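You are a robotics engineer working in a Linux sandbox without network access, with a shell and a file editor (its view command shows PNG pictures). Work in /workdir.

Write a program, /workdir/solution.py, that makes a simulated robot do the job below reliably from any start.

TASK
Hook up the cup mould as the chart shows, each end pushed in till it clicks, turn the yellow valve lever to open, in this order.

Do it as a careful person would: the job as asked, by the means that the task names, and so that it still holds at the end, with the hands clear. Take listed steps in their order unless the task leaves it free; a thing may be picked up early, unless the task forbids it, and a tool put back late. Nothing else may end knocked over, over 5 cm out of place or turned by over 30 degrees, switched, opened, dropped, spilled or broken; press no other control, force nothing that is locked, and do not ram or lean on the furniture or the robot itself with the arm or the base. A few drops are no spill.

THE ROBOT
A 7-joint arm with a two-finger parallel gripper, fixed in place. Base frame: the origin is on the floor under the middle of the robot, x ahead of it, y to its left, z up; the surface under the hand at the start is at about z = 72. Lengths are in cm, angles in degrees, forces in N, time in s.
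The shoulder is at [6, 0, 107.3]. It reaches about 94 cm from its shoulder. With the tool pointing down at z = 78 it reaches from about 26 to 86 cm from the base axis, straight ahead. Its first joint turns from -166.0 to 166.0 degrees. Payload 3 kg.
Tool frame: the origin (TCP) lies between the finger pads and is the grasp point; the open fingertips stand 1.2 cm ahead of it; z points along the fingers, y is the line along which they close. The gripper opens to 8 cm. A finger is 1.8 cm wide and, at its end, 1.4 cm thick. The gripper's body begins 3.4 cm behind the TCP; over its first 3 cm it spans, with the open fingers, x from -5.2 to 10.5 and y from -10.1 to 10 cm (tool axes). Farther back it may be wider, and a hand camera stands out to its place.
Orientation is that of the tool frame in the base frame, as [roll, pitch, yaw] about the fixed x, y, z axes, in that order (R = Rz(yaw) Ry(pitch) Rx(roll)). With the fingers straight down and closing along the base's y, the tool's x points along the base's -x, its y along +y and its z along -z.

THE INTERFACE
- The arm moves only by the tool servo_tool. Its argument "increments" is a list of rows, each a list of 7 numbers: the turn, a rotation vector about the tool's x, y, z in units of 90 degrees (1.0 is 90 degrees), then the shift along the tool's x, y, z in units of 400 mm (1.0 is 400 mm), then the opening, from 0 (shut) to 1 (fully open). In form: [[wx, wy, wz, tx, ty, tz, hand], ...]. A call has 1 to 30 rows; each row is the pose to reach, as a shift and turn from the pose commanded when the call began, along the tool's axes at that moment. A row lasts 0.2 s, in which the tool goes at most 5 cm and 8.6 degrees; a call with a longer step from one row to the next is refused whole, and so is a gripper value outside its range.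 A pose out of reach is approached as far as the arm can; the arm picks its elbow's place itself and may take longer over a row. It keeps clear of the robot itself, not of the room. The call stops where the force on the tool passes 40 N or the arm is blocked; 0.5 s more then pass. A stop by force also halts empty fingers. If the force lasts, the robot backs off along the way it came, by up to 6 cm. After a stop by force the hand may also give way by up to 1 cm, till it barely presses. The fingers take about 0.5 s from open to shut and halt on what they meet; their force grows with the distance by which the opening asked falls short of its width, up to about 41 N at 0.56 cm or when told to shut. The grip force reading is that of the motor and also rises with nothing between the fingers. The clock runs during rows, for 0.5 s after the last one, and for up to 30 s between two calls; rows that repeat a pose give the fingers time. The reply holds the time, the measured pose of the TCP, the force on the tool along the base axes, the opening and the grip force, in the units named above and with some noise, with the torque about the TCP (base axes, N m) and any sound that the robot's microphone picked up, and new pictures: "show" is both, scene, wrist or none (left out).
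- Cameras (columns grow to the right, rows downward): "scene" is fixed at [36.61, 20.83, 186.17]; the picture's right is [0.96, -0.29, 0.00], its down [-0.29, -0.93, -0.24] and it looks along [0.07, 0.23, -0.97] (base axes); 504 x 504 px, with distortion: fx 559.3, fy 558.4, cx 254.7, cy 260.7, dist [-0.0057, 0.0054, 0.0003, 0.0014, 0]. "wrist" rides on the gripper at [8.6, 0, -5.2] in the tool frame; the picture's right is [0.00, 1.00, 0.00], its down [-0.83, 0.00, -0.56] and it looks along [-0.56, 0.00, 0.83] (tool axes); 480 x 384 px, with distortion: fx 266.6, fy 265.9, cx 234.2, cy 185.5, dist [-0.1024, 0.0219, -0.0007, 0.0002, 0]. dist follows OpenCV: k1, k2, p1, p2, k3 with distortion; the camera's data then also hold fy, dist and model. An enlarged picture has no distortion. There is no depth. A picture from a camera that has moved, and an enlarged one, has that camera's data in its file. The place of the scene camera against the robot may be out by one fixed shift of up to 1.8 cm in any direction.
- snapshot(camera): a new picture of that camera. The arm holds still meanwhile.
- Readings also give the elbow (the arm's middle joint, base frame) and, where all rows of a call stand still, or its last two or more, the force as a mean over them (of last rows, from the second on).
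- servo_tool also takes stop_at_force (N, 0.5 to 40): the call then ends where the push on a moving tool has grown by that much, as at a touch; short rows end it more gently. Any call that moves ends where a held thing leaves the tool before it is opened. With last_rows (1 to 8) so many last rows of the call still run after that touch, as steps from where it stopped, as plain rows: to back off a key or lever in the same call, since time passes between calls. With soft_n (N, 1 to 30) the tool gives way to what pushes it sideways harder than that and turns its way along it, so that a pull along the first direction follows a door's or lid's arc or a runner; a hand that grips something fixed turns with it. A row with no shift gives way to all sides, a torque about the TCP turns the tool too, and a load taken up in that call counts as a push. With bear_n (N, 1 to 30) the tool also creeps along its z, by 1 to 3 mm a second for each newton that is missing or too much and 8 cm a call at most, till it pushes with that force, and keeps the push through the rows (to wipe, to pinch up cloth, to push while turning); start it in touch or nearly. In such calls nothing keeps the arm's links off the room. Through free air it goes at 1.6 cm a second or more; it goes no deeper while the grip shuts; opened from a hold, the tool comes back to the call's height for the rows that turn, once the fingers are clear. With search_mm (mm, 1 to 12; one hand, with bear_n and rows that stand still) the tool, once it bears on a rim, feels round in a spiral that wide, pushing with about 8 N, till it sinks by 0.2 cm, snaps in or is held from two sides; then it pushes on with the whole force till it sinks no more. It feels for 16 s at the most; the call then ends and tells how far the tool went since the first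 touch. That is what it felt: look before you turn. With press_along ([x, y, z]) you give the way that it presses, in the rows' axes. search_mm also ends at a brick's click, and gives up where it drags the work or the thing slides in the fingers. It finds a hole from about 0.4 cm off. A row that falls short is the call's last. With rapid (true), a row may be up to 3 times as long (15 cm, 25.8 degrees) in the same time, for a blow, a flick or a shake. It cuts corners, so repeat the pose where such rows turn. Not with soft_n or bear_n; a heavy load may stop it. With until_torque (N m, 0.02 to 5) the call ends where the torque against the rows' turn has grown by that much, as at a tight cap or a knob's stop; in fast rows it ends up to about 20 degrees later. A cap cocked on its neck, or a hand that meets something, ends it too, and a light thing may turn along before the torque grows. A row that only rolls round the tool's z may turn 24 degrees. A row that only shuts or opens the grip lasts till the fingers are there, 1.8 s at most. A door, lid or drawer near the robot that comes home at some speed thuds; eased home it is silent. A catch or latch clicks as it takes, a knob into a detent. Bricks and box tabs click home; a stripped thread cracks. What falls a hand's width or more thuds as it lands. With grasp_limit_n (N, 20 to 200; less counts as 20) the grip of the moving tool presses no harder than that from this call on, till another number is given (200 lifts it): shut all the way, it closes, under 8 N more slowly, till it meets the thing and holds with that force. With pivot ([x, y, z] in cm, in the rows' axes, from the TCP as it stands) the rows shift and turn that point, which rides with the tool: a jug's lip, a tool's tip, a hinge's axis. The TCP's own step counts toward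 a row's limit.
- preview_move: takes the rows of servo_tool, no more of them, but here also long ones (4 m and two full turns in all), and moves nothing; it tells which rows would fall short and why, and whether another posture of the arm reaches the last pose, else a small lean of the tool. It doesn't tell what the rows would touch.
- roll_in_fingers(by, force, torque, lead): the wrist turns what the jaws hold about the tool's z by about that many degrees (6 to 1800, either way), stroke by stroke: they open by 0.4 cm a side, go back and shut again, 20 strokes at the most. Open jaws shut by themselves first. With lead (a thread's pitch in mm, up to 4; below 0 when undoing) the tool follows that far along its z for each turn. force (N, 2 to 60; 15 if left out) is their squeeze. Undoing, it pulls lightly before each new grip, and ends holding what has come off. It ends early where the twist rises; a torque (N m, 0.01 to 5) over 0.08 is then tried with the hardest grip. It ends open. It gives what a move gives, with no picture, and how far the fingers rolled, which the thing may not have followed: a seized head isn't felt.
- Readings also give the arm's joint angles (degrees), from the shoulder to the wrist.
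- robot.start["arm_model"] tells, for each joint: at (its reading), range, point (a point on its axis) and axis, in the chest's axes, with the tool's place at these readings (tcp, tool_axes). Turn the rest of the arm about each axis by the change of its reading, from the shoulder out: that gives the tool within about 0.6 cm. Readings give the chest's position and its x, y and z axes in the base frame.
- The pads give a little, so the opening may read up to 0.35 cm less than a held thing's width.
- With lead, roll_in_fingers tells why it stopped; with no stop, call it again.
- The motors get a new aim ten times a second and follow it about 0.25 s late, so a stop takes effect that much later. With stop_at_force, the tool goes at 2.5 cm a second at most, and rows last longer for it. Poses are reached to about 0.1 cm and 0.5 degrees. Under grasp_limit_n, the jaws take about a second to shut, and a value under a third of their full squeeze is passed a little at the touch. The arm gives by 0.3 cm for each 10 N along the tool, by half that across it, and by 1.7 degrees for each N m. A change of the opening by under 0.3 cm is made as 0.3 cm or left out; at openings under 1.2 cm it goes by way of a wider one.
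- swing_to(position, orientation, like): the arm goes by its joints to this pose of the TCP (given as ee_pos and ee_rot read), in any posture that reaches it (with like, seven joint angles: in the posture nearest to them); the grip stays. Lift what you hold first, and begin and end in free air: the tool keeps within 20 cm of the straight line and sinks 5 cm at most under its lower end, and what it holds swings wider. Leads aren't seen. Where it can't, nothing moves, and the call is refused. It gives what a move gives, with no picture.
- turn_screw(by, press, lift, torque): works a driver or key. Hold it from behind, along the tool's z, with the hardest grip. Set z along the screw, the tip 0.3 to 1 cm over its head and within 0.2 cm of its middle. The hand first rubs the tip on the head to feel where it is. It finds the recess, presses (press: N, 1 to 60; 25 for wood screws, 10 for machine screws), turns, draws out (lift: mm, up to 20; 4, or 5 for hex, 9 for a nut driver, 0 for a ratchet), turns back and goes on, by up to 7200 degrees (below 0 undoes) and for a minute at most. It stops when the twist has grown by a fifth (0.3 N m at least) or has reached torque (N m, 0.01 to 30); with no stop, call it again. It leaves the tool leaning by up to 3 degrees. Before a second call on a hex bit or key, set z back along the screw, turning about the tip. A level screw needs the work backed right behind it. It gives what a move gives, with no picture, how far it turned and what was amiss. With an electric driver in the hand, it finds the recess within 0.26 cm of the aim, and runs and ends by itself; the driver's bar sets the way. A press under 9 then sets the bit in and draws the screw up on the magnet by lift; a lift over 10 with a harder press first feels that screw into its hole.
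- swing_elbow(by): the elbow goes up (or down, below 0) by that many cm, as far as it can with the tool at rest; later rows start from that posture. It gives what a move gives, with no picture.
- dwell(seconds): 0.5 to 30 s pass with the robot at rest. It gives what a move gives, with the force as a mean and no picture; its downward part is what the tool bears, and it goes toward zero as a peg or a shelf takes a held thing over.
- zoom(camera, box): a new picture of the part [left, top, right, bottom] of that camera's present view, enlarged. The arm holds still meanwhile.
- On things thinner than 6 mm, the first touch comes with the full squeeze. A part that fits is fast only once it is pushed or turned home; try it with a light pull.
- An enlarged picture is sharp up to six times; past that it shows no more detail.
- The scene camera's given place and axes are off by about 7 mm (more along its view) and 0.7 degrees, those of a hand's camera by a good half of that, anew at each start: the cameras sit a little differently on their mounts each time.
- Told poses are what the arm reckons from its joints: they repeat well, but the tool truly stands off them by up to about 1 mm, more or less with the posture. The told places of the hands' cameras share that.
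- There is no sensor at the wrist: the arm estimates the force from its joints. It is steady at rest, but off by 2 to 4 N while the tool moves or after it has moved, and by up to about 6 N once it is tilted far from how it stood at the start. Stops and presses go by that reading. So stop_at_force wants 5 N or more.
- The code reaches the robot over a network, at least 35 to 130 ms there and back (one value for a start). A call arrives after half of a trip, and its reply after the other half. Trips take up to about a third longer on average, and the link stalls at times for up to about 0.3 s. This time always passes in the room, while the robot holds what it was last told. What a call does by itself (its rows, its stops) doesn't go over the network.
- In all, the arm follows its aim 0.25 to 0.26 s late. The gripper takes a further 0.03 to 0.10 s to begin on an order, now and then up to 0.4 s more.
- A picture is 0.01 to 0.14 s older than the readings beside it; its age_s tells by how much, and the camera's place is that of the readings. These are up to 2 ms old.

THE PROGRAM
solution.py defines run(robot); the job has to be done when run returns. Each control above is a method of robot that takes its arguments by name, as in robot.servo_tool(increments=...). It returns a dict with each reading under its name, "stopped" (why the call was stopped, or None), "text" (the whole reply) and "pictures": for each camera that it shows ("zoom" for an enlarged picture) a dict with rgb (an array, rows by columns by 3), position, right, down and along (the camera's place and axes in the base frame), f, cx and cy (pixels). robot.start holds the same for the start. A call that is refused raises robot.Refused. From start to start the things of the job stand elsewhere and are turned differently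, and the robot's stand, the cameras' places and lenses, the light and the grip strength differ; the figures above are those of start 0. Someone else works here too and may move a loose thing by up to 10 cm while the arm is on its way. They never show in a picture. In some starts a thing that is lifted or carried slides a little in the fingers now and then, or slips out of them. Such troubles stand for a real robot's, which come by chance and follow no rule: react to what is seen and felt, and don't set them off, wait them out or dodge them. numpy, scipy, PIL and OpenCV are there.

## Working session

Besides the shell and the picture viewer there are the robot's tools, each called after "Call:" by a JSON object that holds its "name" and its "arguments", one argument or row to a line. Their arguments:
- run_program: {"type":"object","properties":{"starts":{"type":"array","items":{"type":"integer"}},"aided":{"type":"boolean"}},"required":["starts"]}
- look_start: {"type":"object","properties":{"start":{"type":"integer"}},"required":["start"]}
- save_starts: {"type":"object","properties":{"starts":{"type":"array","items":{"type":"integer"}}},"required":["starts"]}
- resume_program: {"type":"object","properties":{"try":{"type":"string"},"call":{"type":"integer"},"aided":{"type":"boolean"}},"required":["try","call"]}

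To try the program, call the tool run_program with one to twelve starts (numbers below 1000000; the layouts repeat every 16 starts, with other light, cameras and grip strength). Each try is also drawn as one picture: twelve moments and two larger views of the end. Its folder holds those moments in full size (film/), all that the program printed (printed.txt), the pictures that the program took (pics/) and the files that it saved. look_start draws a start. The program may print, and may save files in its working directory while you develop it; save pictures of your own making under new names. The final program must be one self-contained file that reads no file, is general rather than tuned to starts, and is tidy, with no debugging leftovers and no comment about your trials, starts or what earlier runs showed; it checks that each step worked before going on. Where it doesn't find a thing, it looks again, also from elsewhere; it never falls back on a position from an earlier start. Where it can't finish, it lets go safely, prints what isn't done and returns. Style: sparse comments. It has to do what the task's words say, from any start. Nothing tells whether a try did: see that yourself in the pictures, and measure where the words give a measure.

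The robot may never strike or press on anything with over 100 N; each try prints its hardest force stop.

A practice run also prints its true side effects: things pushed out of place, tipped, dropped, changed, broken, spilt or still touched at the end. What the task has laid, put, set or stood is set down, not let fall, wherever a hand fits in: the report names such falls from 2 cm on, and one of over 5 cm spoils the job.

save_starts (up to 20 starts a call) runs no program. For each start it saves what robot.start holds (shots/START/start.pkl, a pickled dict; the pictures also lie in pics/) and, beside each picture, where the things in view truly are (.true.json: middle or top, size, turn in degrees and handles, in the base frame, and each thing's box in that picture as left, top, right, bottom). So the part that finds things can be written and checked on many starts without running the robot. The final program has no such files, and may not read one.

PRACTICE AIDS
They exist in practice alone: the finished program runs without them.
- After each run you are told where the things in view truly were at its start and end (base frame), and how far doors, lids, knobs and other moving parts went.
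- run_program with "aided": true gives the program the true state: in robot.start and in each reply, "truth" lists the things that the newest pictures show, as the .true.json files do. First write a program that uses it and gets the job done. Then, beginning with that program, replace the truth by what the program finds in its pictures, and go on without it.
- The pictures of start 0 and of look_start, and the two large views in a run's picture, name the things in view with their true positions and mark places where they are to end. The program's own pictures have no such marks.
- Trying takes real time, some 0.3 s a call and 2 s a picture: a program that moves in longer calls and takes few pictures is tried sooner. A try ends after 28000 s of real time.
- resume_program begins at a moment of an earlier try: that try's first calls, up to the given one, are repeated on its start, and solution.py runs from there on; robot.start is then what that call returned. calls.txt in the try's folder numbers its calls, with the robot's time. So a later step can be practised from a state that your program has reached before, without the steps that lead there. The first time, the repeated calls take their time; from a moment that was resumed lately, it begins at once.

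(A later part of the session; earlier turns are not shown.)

```bash
cd /workdir && cat src/f_job.py
```

```text
# The job

# Each loop is made after those that it is to lie over.
ORDER = ("black", "red", "blue", "green", "orange")


class Job:
    def __init__(self, robot):
        self.arm = Arm(robot, Frame(np.array([20, 0, TABLE_HEIGHT]), np.eye(3)))
        self.mount = self.white = None
        self.sockets = {}
        self.filled = set()
        self.shifts = dict.fromkeys(ORDER, 0)
        self.failed = []
        self.valve_open = False

    # Looking

    def look(self, frame=None):
        view = View(self.arm.picture(), frame or self.arm.bench, self.mount)
        view.maps = colour_maps(view.rgb, self.white)
        return view

    def look_from(self, pose):
        self.arm.travel(pose, 8.0)
        return self.look()

    def find_bench(self):
        arm = self.arm
        base, home = arm.bench, arm.pose
        for swing in (0, -35, 35, -70, 70):
            arm.bench = base
            about = turn(Z, swing)
            arm.move(Frame(arm.shoulder + about @ (home.origin - arm.shoulder), about @ home.axes))
            for camera in ("scene", "wrist"):
                bench, score = match_bench(arm.picture(camera), base, 90, range(0, 360, 2), 0.5)
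                if score > 0.45 and self.measure_bench(bench):
                    return
        raise Trouble("the mould wasn't found")

    def measure_bench(self, rough):
        arm = self.arm
        arm.bench = rough
        arm.move(upright((26, -17, 31), 90, 35))
        pictures = [arm.picture()]
        arm.bench, score = match_bench(pictures[0], rough, 6, np.arange(-4, 4.1, 0.5), 0.2)
        if score < 0.35:
            return False
        for place, heading, tilt in (((12, -12, 14), 50, 0), ((26, -14, 14), 90, 20), ((40, -12, 14), 130, 0)):
            arm.move(upright(place, heading, tilt))
            pictures.append(arm.picture())
        fit = calibrate(pictures, arm.bench)
        if fit is None:
            arm.move(arm.pose.raised(20))
            return False
        arm.bench, self.mount = fit
        views = [View(picture, *fit) for picture in pictures]
        self.white = table_colour(views[1:])
        self.read_sockets(views[0])
        return True

    def read_sockets(self, view):
        others = (self.look_from(upright((x, y, 30), 90, 38)) for x, y in ((26, -14), (22, -20), (30, -18)))
        colours = next(filter(None, map(read_chart, itertools.chain([view], others))), None)
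        if colours is None:
            raise Trouble("the chart couldn't be read")
        self.sockets = {colour: [k for k, c in enumerate(colours) if c == colour] for colour in ORDER}

    def anchor(self, colour):
        return next((SOCKETS[k] for k in self.sockets[colour] if k in self.filled), None)

    def done(self, colour):
        return self.filled.issuperset(self.sockets[colour])

    def survey(self, attempt):
        """The lines that still have a plug on the table, and the views of them."""
        shift = (0, 5, -5)[attempt % 3]
        stations = sorted((-5, 26, 57), reverse=self.arm.pose.origin[0] > 26)
        views = [self.look_from(upright((x + shift, -18, 26), 90, -10)) for x in stations]
        table = lattice((TABLE_LEFT + 1, EDGE, 0.85), (TABLE_RIGHT - 1, 6, 0.85), 0.4)
        table = table[(table[:, 1] < FACE - 0.8) | (table[:, 0] < BOXES[0][0] - 3) | (table[:, 0] > BOXES[2][1] + 3)]
        lines = {}
        for colour in itertools.filterfalse(self.done, ORDER):
            anchor = self.anchor(colour)
            plugs = find_plugs(colour, views, table, [0], 2 if anchor is None else 1, lying(1.5))
            if plugs and anchor is not None:
                lines[colour] = Line(colour, plugs, np.linspace(plugs[0].at(-3), plugs[0].at(-12), 30))
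            elif plugs:
                if len(plugs) < 2 or np.linalg.norm(plugs[0].centre - plugs[1].centre) > LENGTH[colour] + 3:
                    plugs = [plugs[0], Plug(plugs[0].at(-LENGTH[colour]), -plugs[0].axis)]
                lines[colour] = Line(colour, plugs, trace(colour, views, *plugs))
        return lines, views

    def find_hanging(self, colour, attempt):
        """The free plug of a line that springs out from its socket and over the table's edge."""
        x = self.anchor(colour)[0]
        reach, height = ((3, 8), (7, 12), (0, 10))[attempt % 3]
        stations = [upright((x - side * reach, EDGE - 2, height), 90 - 65 * side) for side in (1, -1)]
        views = [self.look_from(Frame(pose.origin, turn(X, -18) @ pose.axes)) for pose in stations]
        space = lattice((x - 14, EDGE - 13, -17), (x + 14, EDGE + 2, 3), 0.5)
        space = space[views[0].shows(space) & views[1].shows(space) & ((space[:, 1] < EDGE) | (space[:, 2] > 0))]
        plugs = [plug for plug in find_plugs(colour, views, space, range(-75, 1, 15), 2)
                 if cKDTree(space).query(plug.centre)[0] < 1.5 and plug.axis[1] < 0.1][:1]
        return ({colour: Line(colour, plugs, np.zeros((0, 3)))} if plugs else {}), views

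    def look_in_hand(self, colour, held):
        """Where the plug now lies in the fingers."""
        view = self.look(self.arm.tool)

        def between_pads(plug, trust=0.6):
            return np.r_[6 * plug.centre[1], 12 * plug.axis[1],
                         trust * (plug.centre - held.centre), 2 * trust * (plug.axis - held.axis)]

        seen = fit_plug(colour, [view], held, between_pads)
        return seen if seen.score > 0.55 else held

    # Handling

    def room(self, lines, without, also=None):
        """The obstacles for a grasp on one line; also names a line to count as hooked up."""
        loops = [self.sockets[c] for c in ORDER if self.done(c) or c == also]
        filled = self.filled.union(*loops)
        return Room(filled, loops, [line for c, line in lines.items() if c not in (without, also)], self.failed)

    def choose(self, plans):
        """Of plans (cost, way, ...), the best that the arm can follow; the arm goes to where its way begins."""
        rated = []
        for plan in sorted(plans, key=lambda plan: plan[0])[:40]:
            if sum(cost < plan[0] for cost, *_ in rated) < 3:
                margin, angles = self.arm.rate(plan[1])
                if margin > -25:
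                    rated.append((plan[0] + max(COMFORT - margin, 0) / 2, angles, plan))
        for _, angles, plan in sorted(rated, key=lambda entry: entry[0])[:8]:
            self.arm.enter(plan[1][0], angles)
            if self.arm.reaches(plan[1][1:]):
                return plan
        return None

    def take(self, colour, plug, grasp, views):
        """Looks at the plug once more from close by and grips it."""
        arm = self.arm
        if not arm.move(grasp.approach()[1], step=3):
            self.failed.append(grasp.pose)
            raise Trouble(f"the hand didn't get over the {colour} plug")
        view = self.look()
        prior = None if hangs(plug) else lying(0.5)
        alone = fit_plug(colour, [view], plug, lambda p: 0.7 * (p.centre - plug.centre))
        if alone.score < 0.6 or np.linalg.norm(alone.centre - plug.centre) > 1.0:
            raise Trouble(f"the {colour} plug is no longer where it was")
        seen = fit_plug(colour, views + [view], alone, prior)
        if not hangs(plug) and seen.centre[2] < 1.02 and abs(seen.axis[2]) < 0.1:
            seen = fit_plug(colour, views + [view], seen, lying(30))
        grasp = grasp.on(seen, plug)
        arm.opening = grasp.opening
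        arm.move(grasp.pose.shifted(-4 * Z), step=1.0)
        arrived = arm.move(grasp.pose, step=0.5, stop_at_force=10)
        if arrived or np.linalg.norm(arm.pose.origin - grasp.pose.origin) < 0.25:
            arm.grip(0.0)
            if 2.4 < arm.width < 3.8 if abs(grasp.held.axis[1]) > 0.5 else 1.4 < arm.width < 1.9:
                return seen, grasp
        self.failed.append(grasp.pose)
        self.let_go(grasp.opening)
        raise Trouble(f"the {colour} plug wasn't gripped")

    def let_go(self, opening):
        self.arm.grip(opening)
        self.arm.move(self.arm.pose.shifted(-4 * Z), step=1.5)

    def carry(self, way, **pace):
        arrived = self.arm.move(*way, **pace)
        if self.arm.width < 1.2:
            self.arm.grip(2.7)
            raise Trouble("a plug slipped out of the fingers")
        return arrived

    def shift(self, line, lines, views, first):
        """Lays a plug down where it can be taken by its sides, off the lines that come before it."""
        colour, anchor = line.colour, self.anchor(line.colour)
        self.shifts[colour] += 1
        now = self.room(lines, colour)
        later = self.room(lines, colour, also=first if first != colour else None)
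        plans = []
        for plug in line.plugs:
            grasps = sorted(now.grasps(plug, (side_grasps, end_grasps)), key=lambda g: g.cost) if plug.score else []
            places = new_places(line, plug, now, ORDER[:ORDER.index(colour)], anchor, self.arm.shoulder)
            fitting = (place for place in places if grasps
                       and later.offers(Plug(place[1], turn(Z, place[2]) @ plug.axis), (side_grasps,), 0.6))
            for (cost, spot, angle), grasp in itertools.product(itertools.islice(fitting, 3), grasps[:6]):
                goal = Plug(spot, turn(Z, angle) @ direction(heading_of(plug.axis)))
                down = grasp.on(goal, plug).pose.raised(0.1)
                if now.admits(down, grasp.opening):
                    way = grasp.approach() + [grasp.pose.raised(6), down.raised(6), down]
                    plans.append((cost + grasp.cost + 30 * now.in_loop(plug.centre), way, plug, grasp))
        plan = self.choose(plans)
        if plan is None:
            raise Trouble(f"there is no way to move the {colour} line")
        _, (*_, down), plug, grasp = plan
        _, grasp = self.take(colour, plug, grasp, views)
        self.carry([grasp.pose.shifted(-2 * Z), grasp.pose.raised(6), down.raised(6), down.raised(2)], step=2.5)
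        self.arm.move(down, step=0.5, stop_at_force=10)
        self.let_go(grasp.opening)

    def in_the_way(self, colour, lines, views):
        """A line that lies on this one, or that its loop would shut in."""
        for other in lines.values():
            if other.colour == colour or self.shifts[other.colour] >= 2 or self.anchor(other.colour) is not None:
                continue
            room = self.room(lines, other.colour, also=colour)
            if lies_on(other, lines[colour], views) or not any(
                    room.offers(plug, (side_grasps, end_grasps)) for plug in other.plugs):
                return other
        return None

    def plan_plugging(self, line, lines, socket):
        """The best plug, grasp and way to the socket that the arm can follow, or None."""
        colour, anchor = line.colour, self.anchor(line.colour)
        room, bare = self.room(lines, colour), self.room({}, colour)
        plans = []
        for plug in line.plugs:
            for grasp in room.grasps(plug, (side_grasps,)) if plug.score else ():
                seated = holding(grasp.held, socket + SEATED, Y)
                swing = self.arm.coordinates(seated)[5] - self.arm.coordinates(grasp.pose)[5]
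                if anchor is None:
                    cost = abs(swing) / 40 + abs(plug.centre[0] - socket[0]) / 15
                else:
                    wanted = -90 + 180 * np.sign(socket[0] - anchor[0]) - wrap(heading_of(plug.axis), -90)
                    cost = 0 if abs(swing - wanted) < 150 else np.inf
                if cost < np.inf and bare.admits(seated, 2.6) and not (room.in_loop(plug.centre) and self.shifts[colour] < 2):
                    way = grasp.approach() + self.way_to(colour, plug, grasp, socket) + [seated.shifted(Z)]
                    plans.append((cost + grasp.cost, way, plug, grasp))
        return self.choose(plans)

    def way_to(self, colour, plug, grasp, socket):
        anchor = self.anchor(colour)
        rest = first_way(colour, grasp, socket) if anchor is None else second_way(colour, grasp, plug, anchor, socket)
        return [grasp.pose.shifted(-2 * Z)] + rest

    def push_home(self, colour, held, socket):
        """Pushes the held plug in; tells whether it clicked."""
        arm = self.arm

        def missing():
            return (socket + SEATED - arm.pose.origin - arm.pose.axes @ held.centre)[1]

        self.look_in_hand(colour, held)
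        for attempt in range(3):
            if attempt:
                held = self.look_in_hand(colour, held)
            self.carry([holding(held, socket + READY, Y)], step=1.0, angle=4)
            arm.stay(10, bear_n=30, search_mm=6, press_along=arm.pose.axes[1].tolist())
            if not arm.heard("snap") and missing() < 1.3:
                arm.move(Frame(arm.pose.origin + (missing() + 1.2) * Y, arm.pose.axes), step=0.12, stop_at_force=32)
            if arm.heard("snap"):
                return True
            self.carry([holding(held, socket + READY, Y)], step=0.7)
        return False

    def plug_in(self, colour, k, attempt):
        """One go at filling a socket: either plugs an end in or moves a line to make that possible."""
        socket, anchor = SOCKETS[k], self.anchor(colour)
        searches = [lambda: self.survey(attempt)]
        if anchor is not None:
            searches.insert(int(colour in LEADS), lambda: self.find_hanging(colour, attempt))
        for search in searches:
            lines, views = search()
            if colour in lines:
                break
        else:
            raise Trouble(f"no free {colour} plug was found")
        other = self.in_the_way(colour, lines, views) if anchor is None else None
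        plan = None if other else self.plan_plugging(lines[colour], lines, socket)
        if plan is None:
            return self.shift(other or lines[colour], lines, views, colour)
        plug, grasp = self.take(colour, *plan[2:], views)
        way = self.way_to(colour, plug, grasp, socket)
        if self.carry(way, step=3.5, angle=7) and self.push_home(colour, grasp.held, socket):
            self.filled.add(k)
            return self.let_go(2.7)
        nearest = np.argmin([np.linalg.norm(pose.origin - self.arm.pose.origin) for pose in way])
        self.carry(way[nearest::-1], step=3.5, angle=7)
        self.arm.move(grasp.pose, step=0.5, stop_at_force=10)
        self.let_go(grasp.opening)
        raise Trouble(f"the {colour} plug didn't go in")

    def hook_up(self, colour):
        for k in self.sockets[colour][::1 if colour in HOSES else -1]:
            for attempt in range(9):
                if k in self.filled:
                    break
                try:
                    self.plug_in(colour, k, attempt)
                except Trouble as trouble:
                    print(f"again: {trouble}")
            if k not in self.filled:
                return

    def check_plugs(self):
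        """Looks at every socket and counts as empty those without their plug home."""
        views = [self.look_from(upright((x, -7, 16), 90, -5)) for x in (46, 33, 20, 7)]
        for colour, k in [(c, k) for c in ORDER for k in self.sockets[c] if k in self.filled]:
            home = Plug(SOCKETS[k] + SEATED, Y)

            def in_socket(plug):
                return np.r_[3 * (plug.centre - home.centre)[::2], 6 * (plug.axis - Y)]

            seen = fit_plug(colour, views, home, in_socket)
            if seen.score < 0.4 or seen.centre[1] < home.centre[1] - 0.6:
                self.filled.remove(k)

    def lever_angle(self):
        views = [self.look_from(upright((x, -8, 20), 90, 5)) for x in (6, -2)]
        angles = np.arange(-20, 111)
        bars = np.array([[r * direction(angle) + 10.9 * Z for r in np.linspace(2, 4.2, 8)] for angle in angles])
        cover = ndimage.gaussian_filter1d(np.min([view.pick(view.maps["brass"], bars) for view in views], 0).mean(1), 6)
        if cover.max() < 0.3:
            raise Trouble("the valve lever wasn't found")
        return angles[cover.argmax()]

    def open_valve(self):
        """Pushes the lever round to its stop with the shut fingers."""
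        arm = self.arm

        def beside(angle):
            push = direction(angle + 90)
            stand_off = 0.6 + 1.6 * abs(push[0]) + 0.9 * abs(push[1])
            return upright(3.4 * direction(angle) - stand_off * push + [0, -0.45, 10.6], 90, 22)

        for further in (0, 0, 6, 12):
            angle = self.lever_angle()
            if angle > 83 and further:
                break
            arm.travel(beside(angle - 15).raised(4), 0.0)
            arm.move(beside(angle - 15), step=0.5, stop_at_force=10)
            arm.move(*map(beside, np.linspace(angle, 103 + further, 12)), step=0.5, stop_at_force=18)
            arm.move(beside(80), beside(80).raised(5), step=1.0)
            if self.lever_angle() > 83:
                self.valve_open = True
                return


def run(robot):
    job = Job(robot)
    try:
        job.find_bench()
        for _ in range(2):
            for colour in ORDER:
                job.hook_up(colour)
            job.check_plugs()
            if len(job.filled) == len(SOCKETS):
                job.open_valve()
                break
    except (Trouble, robot.Refused) as trouble:
        print(f"stopped: {trouble}")
    arm = job.arm
    if arm.opening == 0:
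        job.let_go(4.4)
    arm.move(arm.pose.raised(max(25 - arm.pose.origin[2], 0)))
    missing = [colour for colour in ORDER if not job.sockets or not job.done(colour)]
    if missing:
        print(f"not hooked up: {', '.join(missing)}")
    print("all hooked up and the valve is open" if job.valve_open else "the valve isn't open")
```

```bash
cd /workdir && cat src/b_bench.py src/c_see.py && cat dev.py brief.sh build.sh && cat tmp/t_margin2.py && ls runs | tail -12
```

```text
# Finding the bench

def contrast(rgb, sigma):
    """Local contrast in brightness, red-green and yellow-blue."""
    r, g, b = np.log(blur(rgb.astype(np.float32), 0.7) + 12).transpose(2, 0, 1)
    channels = np.dstack([(r + g + b) / 3, r - g, (r + g) / 2 - b])
    return np.tanh((channels - blur(channels, sigma)) * 4)


def box_tops(cell):
    """A drawing of the three box tops about x = 26.5, y = 2, and where it holds."""
    half = int(36 / cell)
    x, y, _ = grid(np.array([26.5, 2, 0]) - half * cell * (X + Y), X * cell, Y * cell,
                   2 * half + 1, 2 * half + 1).transpose(2, 0, 1)
    white, dark = (235, 235, 225), (60, 60, 60)
    patches = [(2, 2, 12.6, 11, (110, 118, 122)), (26.5, 1.6, 27.6, 10.2, (140, 142, 145)),
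               (51, 2, 12.6, 11, (225, 215, 180)), (2, 6.3, 11.4, 1.8, white), (26.5, 5.2, 13, 1.8, white),
               (-1, -2.3, 3.6, 1.9, (70, 110, 200)), (5, -2.3, 3.6, 1.9, (205, 75, 70)),
               (2, 0, 5.4, 1.8, (225, 190, 50)), (51, 2, 8.3, 3.7, dark)]
    patches += [(socket[0], -2.3, 3.6, 1.9, white) for socket in SOCKETS[2:]]
    drawing = np.full(x.shape + (3,), (130, 122, 105), np.uint8)
    known = np.zeros(x.shape, bool)
    for cx, cy, width, depth, colour in patches:
        inside = (abs(x - cx) < width / 2) & (abs(y - cy) < depth / 2)
        drawing[inside] = colour
        known |= inside
    drawing[np.hypot(x - 26.5, y - 1.5) < 2.2] = dark
    return drawing, known


def match_bench(picture, frame, reach, yaws, cell):
    """The bench frame that fits the picture best within reach of the frame's own box row, and its score."""
    drawing, known = box_tops(cell)
    pattern = contrast(drawing, 1.6 / cell) * known[..., None]
    half, span = len(pattern) // 2, int(reach / cell)
    middle = np.array([26.5, 2, BOX_TOP])
    size = 2 * (half + span) + 1
    plane = grid(middle - (half + span) * cell * (X + Y), X * cell, Y * cell, size, size)
    view = View(picture, frame)
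    seen = cv2.erode(view.sample(np.ones(view.rgb.shape[:2], np.uint8), plane), np.ones((9, 9), np.uint8))
    image = contrast(view.sample(view.rgb, plane), 1.6 / cell) * seen[..., None]
    best = (-np.inf, None)
    for yaw in yaws:
        turned = cv2.warpAffine(pattern, cv2.getRotationMatrix2D((half, half), -yaw, 1), pattern.shape[:2])
        _, score, _, (i, j) = cv2.minMaxLoc(cv2.matchTemplate(image, turned, cv2.TM_CCORR))
        if score > best[0]:
            offset = middle + np.array([i - span, j - span, 0]) * cell - turn(Z, yaw) @ middle
            best = (score, frame.shifted(offset, yaw))
    return best[1], best[0] / (pattern ** 2).sum()


def find_rings(view):
    """The pixels of the sockets' orange rings near where they should be, by socket."""
    cell, half = 0.05, 56
    radius = np.hypot(*np.mgrid[-30:31, -30:31]) * cell
    pattern = blur((abs(radius - 0.93) < 0.17).astype(np.float32), 2)
    rgb = view.rgb.astype(np.float32)
    orange = (rgb[..., 0] - rgb[..., 2]) / (rgb.sum(2) + 20)
    found = {}
    for k, socket in enumerate(SOCKETS):
        plane = grid(socket - half * cell * (X + Z), X * cell, Z * cell, 2 * half + 1, 2 * half + 1)
        fit = cv2.matchTemplate(view.sample(orange, plane), pattern, cv2.TM_CCOEFF_NORMED)
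        _, score, _, (i, j) = cv2.minMaxLoc(fit)
        if score > 0.7 and 0 < min(i, j) and max(i, j) < len(fit) - 1:
            j, i = ndimage.center_of_mass(np.maximum(fit - 0.9 * score, 0))
            found[k] = view.project(plane[30, 30] + cell * (i * X + j * Z))
    return found


def calibrate(pictures, frame):
    """Fits the bench frame and the wrist camera's mount to the socket rings; None if they don't fit."""
    mount = np.zeros(6)
    for _ in range(2):
        rings = [find_rings(View(picture, frame, mount)) for picture in pictures]
        if sum(map(len, rings)) < 14:
            return None

        def misfit(q):
            bench = frame.shifted(q[:3], q[3])
            errors = [View(picture, bench, q[4:]).project(SOCKETS[list(seen)]) - list(seen.values())
                      for picture, seen in zip(pictures, rings) if seen]
            priors = np.r_[q[4:] / 0.3, (bench.origin[2] - TABLE_HEIGHT) / 0.3] * 0.4
            return np.r_[np.concatenate(errors).ravel(), priors]

        fit = least_squares(misfit, np.r_[np.zeros(4), mount], loss="soft_l1")
        frame, mount = frame.shifted(fit.x[:3], fit.x[3]), fit.x[4:]
    return (frame, mount) if np.median(abs(fit.fun)) < 1.0 else None


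# Seeing colours, plugs and lines

HOSES, LEADS = ("black", "red", "blue"), ("green", "orange")
# Hue, its tolerance and half the usual chroma, with the table taken as white.
HUES = {"red": (-8, 20, 0.36), "orange": (35, 23, 0.27), "brass": (82, 23, 0.2),
        "green": (152, 35, 0.28), "blue": (-123, 25, 0.45)}
PIN_RADIUS = {"green": 0.2, "orange": 0.3}
LENGTH = {"black": 26.6, "red": 33.6, "blue": 32.5, "green": 28.5, "orange": 34.5}
EDGE, TABLE_LEFT, TABLE_RIGHT = -26.5, -33.0, 85.0


def ramp(x, zero, one):
    return np.clip((x - zero) / (one - zero), 0, 1)


def table_colour(views):
    plane = grid(np.array([0, -22, 0.0]), X * 0.5, Y * 0.5, 110, 32)
    seen = np.concatenate([view.sample(view.rgb, plane).reshape(-1, 3) for view in views]).astype(float)
    seen = seen[seen.min(1) > 20]
    return np.median(seen / seen[:, 1:2], 0) * np.percentile(seen[:, 1], 75)


def colour_maps(rgb, white):
    """For each colour, how surely each pixel has it; "black" takes in all greys."""
    r, g, b = np.log(blur((rgb / white).astype(np.float32), 0.6) + 0.03).transpose(2, 0, 1)
    chroma, hue = np.hypot(r - g, g - b), np.degrees(np.arctan2(g - b, r - g))
    lit = ramp(np.maximum.reduce([r, g, b]), -1.5, -1.1)
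    maps = {name: lit * ramp(chroma, 0.6 * half, 1.4 * half) * ramp(abs(wrap(hue - mid)), tol + 4, tol - 4)
            for name, (mid, tol, half) in HUES.items()}
    # Orange turns yellow where it is overexposed.
    maps["orange"] = np.maximum(maps["orange"], (rgb[..., 0] > 248) * ramp(chroma, 0.12, 0.25) * (abs(hue - 60) < 55))
    blue = cv2.dilate(maps["blue"], np.ones((5, 5), np.uint8))
    maps["black"] = ramp(g - b, -0.04, -0.14) * ramp(chroma, 0.42, 0.32) * (1 - blue)
    return maps


@dataclass
class Plug:
    """The middle of a plug and the way its pin points."""
    centre: np.ndarray
    axis: np.ndarray
    score: float = 0.0

    def at(self, along):
        return self.centre + along * self.axis


def plug_parts(colour):
    """Cable, ferrule, body and pin as cylinders: from, to, radius, and whether it has the line's colour."""
    hose = colour in HOSES
    return ((-4.0, -2.5, 0.35 if hose else 0.24, True), (-2.5, -1.7, 0.55, False),
            (-1.7, 1.1, 0.88, True), (1.1, 2.45, PIN_RADIUS.get(colour, 0.4), False))


def plug_maps(view, colour):
    """The maps of a plug's own colour and of its pin and ferrule."""
    return np.dstack([view.maps[colour], view.maps["brass" if colour in HOSES else "black"]])


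def draw_plug(colour, plug, eye, rays, soft):
    """What plug_maps would hold along these rays."""
    offset = eye - plug.centre
    cos = rays @ plug.axis
    sin = np.sqrt(np.maximum(1 - cos ** 2, 1e-3))
    miss = abs(np.cross(rays, plug.axis) @ offset) / sin
    along = (offset @ plug.axis - cos * (rays @ offset)) / sin ** 2
    image = np.zeros((len(rays), 2))
    for start, end, radius, own in plug_parts(colour)[::1 if offset @ plug.axis > 0 else -1]:
        chord = np.sqrt(np.maximum(radius ** 2 - miss ** 2, 0)) * abs(cos) / sin
        inside = np.minimum(along + chord - start, end - along + chord) * sin
        cover = (ramp(radius - miss, -soft, soft) * ramp(inside, -soft, soft))[:, None]
        image += cover * (np.array([own, not own]) - image)
    return image


def fit_plug(colour, views, guess, prior=None):
    """Moves a drawn plug till it matches the pictures; prior(plug) adds residuals."""
    side = unit(np.cross(Z, guess.axis))
    up = np.cross(guess.axis, side)
    plug = guess
    for soft in (0.3, 0.12):
        patches = []
        for view in views:
            if not view.shows(plug.centre):
                continue
            scale = view.focal[0] / np.linalg.norm(plug.centre - view.place)
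            area = np.zeros(view.rgb.shape[:2], np.uint8)
            ends = view.project(np.array([plug.at(-2.0), plug.at(1.8)])).round().astype(int).tolist()
            cv2.line(area, *ends, 1, int(scale * 3.2))
            step = max(1, int(scale * soft))
            pixels = np.argwhere(area[::step, ::step])[:, ::-1] * step
            maps = plug_maps(view, colour)
            maps = (blur(maps, scale * soft / 2) if soft > 0.2 else maps)[pixels[:, 1], pixels[:, 0]]
            others = np.maximum.reduce([view.maps[c] for c in HOSES[1:] + LEADS if c != colour])
            weight = (1 - others[pixels[:, 1], pixels[:, 0]])[:, None] * step / np.sqrt(scale * 10)
            patches.append((view.place, view.rays(pixels), maps, weight))
        if not patches:
            return Plug(plug.centre, plug.axis)

        def moved(q, start=plug):
            return Plug(start.centre + q[:3], unit(start.axis + (q[3] * side + q[4] * up) / 2))

        def misfit(q):
            errors = [(draw_plug(colour, moved(q), eye, rays, soft) - maps) * weight
                      for eye, rays, maps, weight in patches]
            return np.r_[np.concatenate(errors).ravel(), q * 0.02, prior(moved(q)) if prior else []]

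        plug = moved(least_squares(misfit, np.zeros(5), method="lm", x_scale=0.3, ftol=1e-4, max_nfev=120).x)
    drawn = np.concatenate([draw_plug(colour, plug, eye, rays, soft) * weight for eye, rays, _, weight in patches])
    seen = np.concatenate([maps * weight for _, _, maps, weight in patches])
    found = (drawn * seen).sum(0) / ((drawn * drawn).sum(0) + 0.3)
    plug.score = min(found[0], 2 * found[1] if colour in HOSES else 1.0, 1.0)
    return plug


def find_plugs(colour, views, points, pitches, count=1, prior=None):
    """Searches the given places for plugs of one colour, best first."""
    maps = [plug_maps(view, colour) for view in views]
    totals, shown = np.zeros(len(points)), []
    for view, image in zip(views, maps):
        scale = view.focal[0] / np.median(np.linalg.norm(points - view.place, axis=1))
        near = cv2.dilate(blur(image[..., 1], scale * 0.2), np.ones((int(scale * 4) | 1,) * 2, np.uint8))
        shown.append(view.shows(points))
        totals += shown[-1] * view.pick(blur(image[..., 0], scale * 0.45) * ramp(near, -0.2 if colour in HOSES else -2, 0.4), points)
    votes = np.sum(shown, 0)
    best = np.argsort(-totals / (votes + 0.3))[:900]
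    bodies = points[best][:, None]
    axes = np.array([direction(h, p) for h in range(0, 360, 10) for p in pitches])
    # Along the axis, across it, and the weights of the two maps there.
    probes = [(s, t, 0.5, -0.3) for s in (-0.9, 0.9) for t in (-0.5, 0.5)]
    probes += [(s, t, -0.3, -0.2) for s in (-0.8, 0.8, 2.0) for t in (-1.4, 1.4)]
    probes += [(-1.9, 0, -0.5, 1), (1.9, 0, -0.5, 0.6), (2.4, 0, -0.5, 0.6), (-3.2, 0, 1, -0.8), (3.6, 0, -0.5, 0)]
    totals = np.zeros((len(best), len(axes)))
    for view, image, seen in zip(views, maps, shown):
        k = seen[best]
        across = np.cross(axes, bodies[k] - view.place)
        across /= np.linalg.norm(across, axis=2, keepdims=True)
        for s, t, *weights in probes:
            totals[k] += view.pick(image, bodies[k] + s * axes + t * across) @ weights
    totals /= votes[best][:, None] + 0.3
    plugs = []
    for _ in range(count + 1):
        i, j = np.unravel_index(totals.argmax(), totals.shape)
        if totals[i, j] < 0.8:
            break
        plug = fit_plug(colour, views, Plug(bodies[i, 0] + 0.3 * axes[j], axes[j]), prior)
        if plug.score > 0.55 and all(np.linalg.norm(plug.centre - p.centre) > 1.5 for p in plugs):
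            plug.score *= totals[i, j]
            plugs.append(plug)
        totals[np.linalg.norm(bodies[:, 0] - bodies[i, 0], axis=1) < 2.5] = 0
    return sorted(plugs, key=lambda p: -p.score)[:count]


def lattice(low, high, step):
    return np.stack(np.meshgrid(*[np.arange(a, b + 1e-6, step) for a, b in zip(low, high)]), -1).reshape(-1, 3)


def lying(weight):
    return lambda plug: weight * np.array([plug.centre[2] - 0.85, 2 * plug.axis[2]])


def ink(colour, views, points):
    """How surely a colour shows at these places, in the views that see them."""
    shown = np.array([view.shows(points) for view in views])
    values = np.array([view.pick(view.maps[colour], points) for view in views])
    return (values * shown).sum(0) / np.maximum(shown.sum(0), 1)


def trace(colour, views, a, b):
    """The course of a loose line on the table between two plugs."""
    start, end = a.at(-3.0), b.at(-3.0)
    offsets = np.arange(-50, 51) * 0.2
    chord = np.linspace(start, end, 26) * [1, 1, 0] + 0.4 * Z
    points = chord[:, None] + offsets[:, None] * unit(np.cross(Z, end - start))
    gain = ndimage.uniform_filter1d(ink(colour, views, points) * (points[..., 1] < FACE - 0.3), 3, axis=1)
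    bend = 0.6 * (offsets[:, None] - offsets) ** 2
    totals = [-offsets ** 2]
    for row in gain[1:]:
        totals.append(row + (totals[-1] - bend).max(1))
    path = [np.argmax(totals[-1] - offsets ** 2)]
    for total in totals[-2::-1]:
        path.append(np.argmax(total - bend[path[-1]]))
    course = points[np.arange(len(chord)), path[::-1]]
    return ndimage.zoom(course, (4, 1), order=1)


def read_chart(view):
    """The colour of the chart's dot for each socket, or None."""
    cell, up = 0.1, direction(90, 60)
    plane = grid(np.array([7, 11.75, 8]) + 12 * up, X * cell, up * cell, 390, 60)
    rgb = view.sample(view.rgb, plane).astype(np.float32)
    rgb /= np.maximum(np.percentile(rgb, 70, axis=(0, 1)), 1)
    dots = cv2.morphologyEx((rgb.min(2) < 0.62).astype(np.uint8), cv2.MORPH_OPEN,
                            cv2.getStructuringElement(cv2.MORPH_ELLIPSE, (11, 11)))
    labels, count = ndimage.label(dots)
    inks = {"black": (1, 1, 1), "red": (1, 0.33, 0.3), "blue": (0.35, 0.55, 1),
            "green": (0.45, 1, 0.57), "orange": (1, 0.55, 0.24)}
    order = np.argsort([x for _, x in ndimage.center_of_mass(dots, labels, range(1, count + 1))])
    colours = [max(inks, key=lambda name: unit(inks[name]) @ np.median(rgb[labels == k + 1], 0)) for k in order]
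    return colours if sorted(colours) == sorted(2 * list(inks)) else None
"""Development wrapper: logs steps, compares with the truth when aided, saves views."""
import sys, pickle, time, traceback
sys.path.insert(0, '/workdir')
import numpy as np, cv2
import sol
from sol import *
from lib0 import truth_ends
np.set_printoptions(precision=2, suppress=True, linewidth=200)
LOG = []; S = {}
def log(*a):
    LOG.append(' '.join(str(x) for x in a))
    with open('log.txt', 'a') as f: f.write(LOG[-1] + '\n')
def ps(p): return '%s h%.0f p%.0f s%.2f' % (p.centre, heading_of(p.axis), pitch_of(p.axis), p.score)
def err(colour, p, frame):
    try: E = truth_ends(S['truth'], colour)
    except Exception: return ''
    if not E: return ''
    c, d = min([((c - frame.origin) @ frame.axes, d @ frame.axes) for c, d in E], key=lambda e: np.linalg.norm(e[0] - p.centre))
    return 'ERR mm %s deg %.0f' % (np.round((p.centre - c) * 10).astype(int), np.degrees(np.arccos(min(1, d @ p.axis))))
class Spy:
    def __init__(s, r): s.r = r; s.start = r.start; s.Refused = r.Refused; s.n = 0
    def __getattr__(s, name):
        def call(**kw):
            rep = getattr(s.r, name)(**kw); s.n += 1
            if name == 'preview_move':
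                if 'short' in rep['text']: log('   preview', len(kw['increments']), rep['text'][17:130])
                return rep
            if name != 'snapshot': open('q.txt', 'a').write('%d %s %s\n' % (s.n, name, np.round(rep['joint angles']).astype(int).tolist()))
            if rep.get('truth'): S['truth'] = rep['truth']
            if name != 'snapshot':
                heard = [l for l in rep['text'].split('\n') if 'heard' in l or 'reach' in l]
                if rep['stopped'] or heard: log('   #%d' % s.n, name, {k: v for k, v in kw.items() if k not in ('increments', 'press_along')}, (rep['stopped'] or '')[:110], heard, 'F', rep['ft_force'], 'w', rep['gripper_width'], 'q', np.round(rep['joint angles']).astype(int).tolist())
            return rep
        return call
def wrap_(cls, name, after):
    f = getattr(cls, name)
    def g(self, *a, **k):
        try: r = f(self, *a, **k)
        except Trouble as e: log('  TROUBLE in', name, e); raise
        after(self, r, *a, **k); return r
    setattr(cls, name, g)
def keep(job, name, obj):
    pickle.dump((obj, job.arm.bench, S.get('truth'), job.filled, job.sockets, job.arm.shoulder), open('%03d_%s.pkl' % (job.arm.robot.n, name), 'wb'))
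def slim(views):
    out = []
    for v in views:
        w = View.__new__(View); w.__dict__ = {k: x for k, x in v.__dict__.items() if k != 'maps'}; out.append(w)
    return out
def on_lines(name):
    def f(job, r, *a):
        log('#%d t%.0f' % (job.arm.robot.n, job.arm.reply['clock']), name, '; '.join(c + ' ' + ' '.join('(%.0f,%.0f,%.1f|%.0f|%.1f)' % (*p.centre, heading_of(p.axis), p.score) for p in l.plugs) for c, l in r[0].items()),
            *([ps(l.plugs[0]) + err(c, l.plugs[0], job.arm.bench) for c, l in r[0].items()] if name == 'hanging' else []))
        keep(job, name, (r[0], slim(r[1]), job.white))
    return f
wrap_(Job, 'survey', on_lines('survey')); wrap_(Job, 'find_hanging', on_lines('hanging'))
wrap_(Job, 'take', lambda j, r, c, p, g, v: log('  #%d took' % j.arm.robot.n, c, ps(r[0]), err(c, r[0], j.arm.bench), 'held', g.held.axis, 'tool z', g.pose.axes[:, 2], 'w', j.arm.width, 'q', np.round(j.arm.reply['joint angles']).astype(int).tolist()))
_look = Job.look
def look(self, frame=None):
    S['view'] = _look(self, frame); return S['view']
Job.look = look
def in_hand(j, r, c, h):
    log('  #%d in hand' % j.arm.robot.n, r.centre - h.centre, r.axis - h.axis, 's%.2f' % r.score, 'fit', err(c, r, j.arm.tool), '| prior', err(c, h, j.arm.tool))
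    keep(j, 'hand', (c, h, slim([S['view']]), j.white, j.arm.tool))
wrap_(Job, 'look_in_hand', in_hand)
wrap_(Job, 'push_home', lambda j, r, c, h, s: log('  #%d push' % j.arm.robot.n, c, s[0], r, 'off', j.arm.pose.origin + j.arm.pose.axes @ h.centre - s - SEATED))
wrap_(Job, 'shift', lambda j, r, l, ls, v, f: log('  shifted', l.colour, 'for', f, 'to', j.arm.pose.origin))
wrap_(Job, 'choose', lambda j, r, p: log('  chose', 'of', len(p), r and 'cost %.1f margin %.0f' % (r[0], j.arm.rate(r[1])[0]), 'q', np.round(j.arm.reply['joint angles']).astype(int).tolist()))
wrap_(Job, 'carry', lambda *a, **k: None); wrap_(Job, 'plug_in', lambda *a, **k: None)
wrap_(Job, 'check_plugs', lambda j, r: log('#%d check' % j.arm.robot.n, sorted(j.filled)))
wrap_(Job, 'lever_angle', lambda j, r: log('#%d lever' % j.arm.robot.n, r))
wrap_(Job, 'measure_bench', lambda j, r, b: log('#%d bench' % j.arm.robot.n, r, j.arm.bench.origin, j.mount, 'shoulder', j.arm.shoulder, j.sockets))
_fit = sol.fit_plug
def fit(colour, views, guess, prior=None):
    r = _fit(colour, views, guess, prior)
    if prior and prior.__name__ == 'in_socket': log('  seat', colour, ps(r))
    return r
sol.fit_plug = fit
def run(robot):
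    sol.run(Spy(robot))
#!/bin/bash
# condensed log
for d in "$@"; do echo "== $d"; grep -v -e "in hand" -e "it sank and bears.*snap" -e "^  seat" -e "TROUBLE in plug_in .*gripped" -e preview $d/log.txt | sed -E 's/\|[0-9]\.[0-9]\)/)/g; s/,0\.[89]\|/|/g; s/ tool z \[[^]]*\]//; s/the commanded pose[^[]*//; s/the force on the tool changed by as much as was asked/F/; s/ +/ /g' | cut -c1-${W:-210}; done
#!/bin/bash
cd /workdir && cat src/[a-z]_*.py > sol.py
import sys; sys.path.insert(0,'/workdir/tmp')
from t_margin import *
import t_margin
def step(K, q, pose, n=2):
    for i in range(n):
        x, M, P, A = K.fk(q)
        e = np.r_[(pose.origin - x) / 100, Rotation.from_matrix(pose.axes @ M.T).as_rotvec()]
        J = np.vstack([np.cross(A, x - P).T / 100, A.T])
        q = q + J.T @ np.linalg.solve(J @ J.T + 1e-4 * np.eye(6), e)
    return q
t_margin.step = step
def cands(plug):
    for ahead, lean, roll in itertools.product((1, -1), (22, 30, 36), (0, 15, -15, 30, -30, 45, -45, 60, -60, 80, -80)):
        sin, cos = np.sin(np.radians(lean)), np.cos(np.radians(lean))
        axis = np.array([ahead * cos, 0, sin]); held = Plug(0.5 * Z + 0.4 * axis, axis)
        yield (ahead, lean, roll), Grasp(holding(held, plug.centre, plug.axis, roll), 4.4, held, 0)
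for i in map(int, sys.argv[1:]):
    arm, K = setup(i); print('layout', i, arm.shoulder)
    for colour, ks in dict(black=(3, 5), red=(1, 4), blue=(0, 2)).items():
        for a, b in (ks, ks[::-1]):
            y, z, pitch = HANG[colour]; plug = Plug(np.array([SOCKETS[a, 0], y, z]), direction(-90, pitch))
            room = Room([a], [], [], []); res = []
            for w, g in cands(plug):
                seated = holding(g.held, SOCKETS[b] + SEATED, Y)
                if not room.admits(g.pose, g.opening) or not room.admits(seated, 2.6): continue
                swing = arm.coordinates(seated)[5] - arm.coordinates(g.pose)[5]
                if abs(swing - 180 * np.sign(b - a)) > 150: continue
                hover = g.pose.shifted(-6 * Z)
                top = upright((plug.centre[0], -18, 20), heading_of(plug.centre - arm.shoulder))
                t = Frame(arm.bench.origin + arm.bench.axes @ top.origin, arm.bench.axes @ top.axes)
                bearing = np.arctan2(t.origin[1], t.origin[0] - 6); best = []
                for sw in (0, 30, -30):
                    q = step(K, np.r_[bearing - np.radians(sw), np.radians([15, sw, 135, 0, 30, 0])], t, 10)
                    Q = follow(arm, K, q, top, [Frame(np.array([hover.origin[0], -22, 14]), hover.axes), hover, g.pose, g.pose.shifted(-2 * Z)] + second_way(colour, g, plug, SOCKETS[a], SOCKETS[b]) + [seated])
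                    m = margin(K, Q).min(0); best.append((m.min(), w + (sw,), m.argmin() + 1))
                res.append(max(best))
            res.sort(reverse=True)
            print('  ', colour, a, ' '.join('%s:%.0f(j%d)' % (str(w).replace(' ', ''), m, j) for m, w, j in res[:5]))
021_start2
021_start3
021_start6
021_start8
022_start8
023_start2
023_start3
023_start8
024_start2
024_start3
024_start8
025_start8
```

View /workdir/start0/pics/000_scene.png

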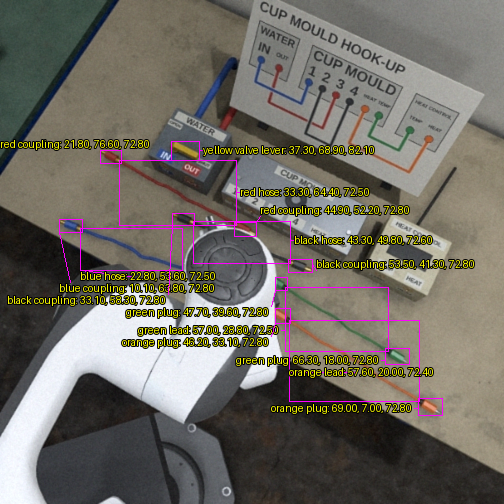

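```bash
cd /workdir && W=230 ./brief.sh runs/024_start3 | head -60; cat tmp/t_margin.py; ls runs/024_start3 | head -50
```

```text
== runs/024_start3
#10 bench True [28.74 63.44 72.13] [-0.14 0.17 0. 0.29 0.41 -0.02] shoulder [ 28.76 -60.94 35.17] {'black': [3, 5], 'red': [1, 4], 'blue': [0, 2], 'green': [7, 8], 'orange': [6, 9]}
#17 t25 survey black (10,-5|163) (35,-12|-17); red (24,-13|-2) (-9,-10|170); blue (19,-19|2) (-13,-20|-178); green (52,-10|-5) (24,-7|176); orange (61,-10|19) (28,-21|-161)
 chose of 0 None q [44, 12, 39, 118, -2, 60, 39]
 chose of 12 cost 4.8 margin 24 q [20, 1, 18, 150, -25, 17, 32]
 #25 took black [ 35.38 -11.6 0.85] h-15 p0 s0.67 ERR mm [0 1 2] deg 1 held [-0. -1. -0.] w 2.71 q [38, 33, -10, 134, -70, -6, 71]
 shifted black for black to [ 49.23 -20.75 6.45]
#38 t60 survey black (25,-10|161) (50,-19|-21); red (-9,-10|170) (24,-13|-2); blue (-13,-20|-179) (19,-19,0.7|2); green (52,-10|-5) (24,-7|176); orange (29,-21|-162) (61,-10|19)
 chose of 5 cost 4.8 margin 17 q [27, 2, -5, 144, -17, 36, 102]
 #46 took black [ 49.97 -19.5 0.73] h-21 p-6 s0.71 ERR mm [0 0 0] deg 4 held [-0.98 0. 0.21] w 1.58 q [25, 30, -6, 140, -15, 10, 99]
 #51 servo_tool {'bear_n': 30, 'search_mm': 6} stopped in row 10: it sank and bears again, or is held from two sides; [] F [-2.7, -1.5, 1.2] w 1.58 q [49, 30, 4, 129, -13, 13, 20]
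 #52 servo_tool {'stop_at_force': 32} stopped in row 15: F; ['heard: snap'] F [-3.3, -5.9, 2.4] w 1.58 q [49, 30, 4, 128, -13, 15, 20]
 #52 push black 19.5 True off [-0. -0.17 -0.24]
#60 t109 hanging black (19,-30,-2.0|-90) [ 19.38 -29.79 -1.98] h-90 p-36 s3.48ERR mm [0 1 1] deg 1
 chose of 8 cost 1.8 margin 10 q [24, -10, 36, 156, 11, 33, 5]
 #72 took black [ 19.38 -29.79 -1.99] h-90 p-36 s0.88 ERR mm [-1 2 1] deg 3 held [0.81 0. 0.59] w 1.58 q [66, 31, -15, 156, -52, -10, 60]
 #77 push black 28.5 True off [ 0.02 -0.24 -0.2 ]
#88 t166 survey red (-9,-10|170) (24,-13|0); blue (19,-19|2) (-13,-20|-178); green (52,-10|-5) (24,-7|176); orange (61,-10|18) (28,-21|-161)
 chose of 0 None q [64, 10, 18, 119, 3, 60, 35]
 chose of 21 cost 0.3 margin 48 q [95, 22, -12, 118, -14, 32, 62]
 #96 took red [-9.38 -9.56 0.85] h170 p-0 s0.98 ERR mm [0 0 2] deg 1 held [0. 1. 0.] w 2.71 q [93, 44, -11, 112, -15, 16, 64]
 shifted red for red to [ -9.91 -12.07 6.48]
#107 t194 survey red (-10,-11|172) (23,-14,0.7|-2); blue (19,-19|2) (-13,-20|-178); green (52,-10|-5) (24,-7,1.0|178); orange (29,-21|-161) (61,-10|20)
 chose of 0 None q [47, 12, -39, 119, 2, 60, -38]
 chose of 21 cost 0.0 margin 48 q [99, 21, -14, 120, -12, 31, 59]
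 #115 took red [ -9.94 -10.62 0.85] h172 p-0 s0.98 ERR mm [0 0 2] deg 1 held [0. 1. 0.] w 2.71 q [96, 43, -13, 113, -12, 15, 61]
 shifted red for red to [-10. -12.07 6.4 ]
#126 t225 survey red (-10,-11|172) (23,-14|-5); blue (-13,-20|-178) (19,-19|2); green (52,-10|-6) (24,-7|174); orange (61,-10|20) (28,-21|-161)
 chose of 0 None q [48, 1, -30, 130, -5, 58, -24]
 chose of 19 cost 0.0 margin 48 q [98, 21, -13, 120, -13, 30, 59]
 #134 took red [-10.07 -10.57 0.85] h172 p-0 s0.99 ERR mm [0 1 2] deg 1 held [0. 1. 0.] w 2.71 q [95, 43, -12, 113, -13, 15, 61]
 shifted red for red to [ -9.84 -11.99 6.44]
#145 t255 survey red (-10,-11|173) (23,-14|-2); blue (19,-19|2) (-13,-20|-178); green (52,-10|-5) (24,-7|176); orange (61,-10|19) (28,-21|-161)
 chose of 0 None q [49, 6, -36, 125, -2, 59, -31]
 chose of 20 cost 0.0 margin 48 q [98, 21, -13, 120, -13, 30, 59]
 #153 took red [ -9.99 -10.53 0.85] h173 p-0 s0.98 ERR mm [0 1 2] deg 0 held [0. 1. 0.] w 2.71 q [95, 43, -12, 113, -13, 15, 61]
 shifted red for red to [ -9.88 -12. 6.45]
#164 t286 survey red (-10,-10|173) (23,-14,0.7|-4); blue (19,-19,0.7|2) (-13,-20|-178); green (52,-10|-5) (24,-7,1.0|178); orange (29,-21|-162) (61,-10|20)
 chose of 0 None q [46, 12, -38, 119, 1, 60, -38]
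 chose of 21 cost 0.0 margin 48 q [100, 21, -15, 120, -12, 30, 58]
 #172 took red [ -9.96 -10.5 0.85] h173 p-0 s0.98 ERR mm [1 0 2] deg 2 held [0. 1. 0.] w 2.71 q [96, 44, -12, 113, -11, 15, 60]
 shifted red for red to [ -9.87 -11.93 6.37]
#183 t317 survey red (-10,-11|173) (23,-14|-7); blue (-13,-20|-178) (19,-19|2); green (52,-10|-3) (24,-7|174); orange (61,-10|19) (28,-21,0.7|-161)
 chose of 0 None q [48, 1, -30, 130, -5, 58, -24]
 chose of 19 cost 0.0 margin 48 q [98, 21, -13, 120, -12, 30, 58]
 #191 took red [ -9.97 -10.55 0.85] h174 p-0 s0.99 ERR mm [0 0 2] deg 0 held [0. 1. 0.] w 2.71 q [95, 43, -12, 113, -12, 14, 60]
 shifted red for red to [ -9.87 -11.99 6.46]
#202 t347 survey red (-10,-10|173) (23,-14|-4); blue (19,-19|2) (-13,-20|-178); green (52,-10|-4) (24,-7|176); orange (61,-10|19) (28,-21|-161)
 chose of 0 None q [49, 6, -36, 125, -2, 59, -31]
 chose of 20 cost 0.0 margin 47 q [98, 21, -13, 120, -12, 30, 58]
 #210 took red [ -9.96 -10.45 0.85] h173 p-0 s0.97 ERR mm [0 1 2] deg 0 held [0. 1. 0.] w 2.71 q [95, 43, -12, 113, -12, 15, 60]
 shifted red for red to [ -9.97 -12.02 6.43]
#221 t378 survey red (-10,-10|174) (23,-14|-5); blue (19,-19|2) (-13,-20|-179); green (52,-10|-5) (24,-7,1.0|179); orange (29,-21|-161) (61,-10|20)
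 chose of 0 None q [49, 12, -41, 119, 2, 60, -39]
 chose of 21 cost 0.0 margin 48 q [98, 21, -13, 120, -13, 30, 58]
 #229 took red [-10.01 -10.48 0.85] h174 p-0 s0.98 ERR mm [0 0 2] deg 1 held [0. 1. 0.] w 2.71 q [94, 43, -11, 113, -13, 15, 60]
 shifted red for red to [ -9.8 -12. 6.48]
#240 t408 survey red (-10,-10|174) (23,-14|-6); blue (19,-19|2) (-13,-20|-178); green (52,-10|-6) (24,-7|173); orange (61,-10|19) (29,-21,0.7|-161)
 chose of 0 None q [52, 1, -34, 130, -4, 58, -25]
 chose of 18 cost 0.0 margin 47 q [100, 21, -15, 120, -11, 30, 56]
import sys, pickle, time; sys.path.insert(0,'/workdir'); sys.path.insert(0,'/workdir/tmp')
import numpy as np, sol; from sol import *
from kin import Kin
import lay
np.set_printoptions(precision=0, suppress=True, linewidth=200)
class R: pass
def setup(i):
    r = R(); r.start = pickle.load(open(f'shots/{i}/start.pkl','rb'))
    O, F = lay.fr(lay.truth(i)); return Arm(r, Frame(np.array(O), F)), Kin(r.start)
def step(K, q, pose, n=2):
    for i in range(n):
        x, M, P, A = K.fk(q)
        e = np.r_[(pose.origin - x) / 100, Rotation.from_matrix(pose.axes @ M.T).as_rotvec()]
        J = np.vstack([np.cross(A, x - P).T / 100, A.T])
        q = q + J.T @ np.linalg.solve(J @ J.T + 1e-4 * np.eye(6), e)
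    return q
def margin(K, q): return np.degrees(np.minimum(q - K.lim[:, 0], K.lim[:, 1] - q))
def follow(arm, K, q, start, poses):
    arm.reply = dict(ee_pos=arm.bench.origin + arm.bench.axes @ start.origin, ee_rot=Rotation.from_matrix(arm.bench.axes @ start.axes).as_euler('xyz', degrees=True))
    out = []
    for p in arm.steps(poses, 9, 16):
        q = step(K, q, Frame(arm.bench.origin + arm.bench.axes @ p.origin, arm.bench.axes @ p.axes)); out.append(q)
    return np.array(out)
HANG = dict(black=(-29.8, -1.8, -32), red=(-33.3, -8, -58), blue=(-33.1, -6.9, -54))
if __name__ == '__main__':
  for i in map(int, sys.argv[1:]):
    arm, K = setup(i); print('layout', i, arm.shoulder)
    for colour, ks in dict(black=(3, 5), red=(1, 4), blue=(0, 2)).items():
        for a, b in (ks, ks[::-1]):
            y, z, pitch = HANG[colour]; plug = Plug(np.array([SOCKETS[a, 0], y, z]), direction(-90, pitch))
            room = Room([a], [], [], []); res = []
            ways = [(ahead, lean, roll) for ahead in (1, -1) for lean in (12, 22, 30) for roll in (0, 25, -25, 45, -45, 65, -65)]
            for w, g in zip(ways, side_grasps(plug)):
                if w[1] == 12 or not room.admits(g.pose, g.opening): continue
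                seated = holding(g.held, SOCKETS[b] + SEATED, Y)
                swing = arm.coordinates(seated)[5] - arm.coordinates(g.pose)[5]
                if abs(swing - 180 * np.sign(b - a)) > 150: continue
                top = upright((plug.centre[0], -20, 20), heading_of(plug.centre - arm.shoulder))
                t = Frame(arm.bench.origin + arm.bench.axes @ top.origin, arm.bench.axes @ top.axes)
                bearing = np.arctan2(t.origin[1], t.origin[0] - 6)
                q = step(K, np.r_[bearing, np.radians([5, 0, 135, 0, 40, 0])], t, 10)
                hover = g.pose.shifted(-7 * Z)
                Q = follow(arm, K, q, top, [hover.raised(12), hover, g.pose, g.pose.shifted(-2 * Z)] + second_way(colour, g, plug, SOCKETS[a], SOCKETS[b]) + [seated])
                m = margin(K, Q).min(0); res.append((m.min(), w, m.argmin() + 1))
            res.sort(reverse=True)
            print('  ', colour, a, ' '.join('%s:%.0f(j%d)' % (str(w).replace(' ', ''), m, j) for m, w, j in res[:4]), '| 0:', ['%.0f' % m for m, w, j in res if w[1:] == (22, 0)])
017_survey.pkl
038_survey.pkl
049_hand.pkl
060_hanging.pkl
075_hand.pkl
088_survey.pkl
107_survey.pkl
126_survey.pkl
145_survey.pkl
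164_survey.pkl
183_survey.pkl
202_survey.pkl
221_survey.pkl
240_survey.pkl
259_survey.pkl
270_hand.pkl
280_hanging.pkl
298_hand.pkl
311_survey.pkl
330_survey.pkl
341_hand.pkl
352_survey.pkl
357_hanging.pkl
376_survey.pkl
381_hanging.pkl
393_survey.pkl
398_hanging.pkl
410_hand.pkl
423_survey.pkl
434_hand.pkl
445_survey.pkl
457_hand.pkl
478_survey.pkl
489_hand.pkl
499_hanging.pkl
541_hanging.pkl
581_hanging.pkl
623_hanging.pkl
665_hanging.pkl
707_hanging.pkl
749_hanging.pkl
791_hanging.pkl
833_hanging.pkl
calls.txt
film
film.png
log.txt
pics
printed.txt
q.txt
```

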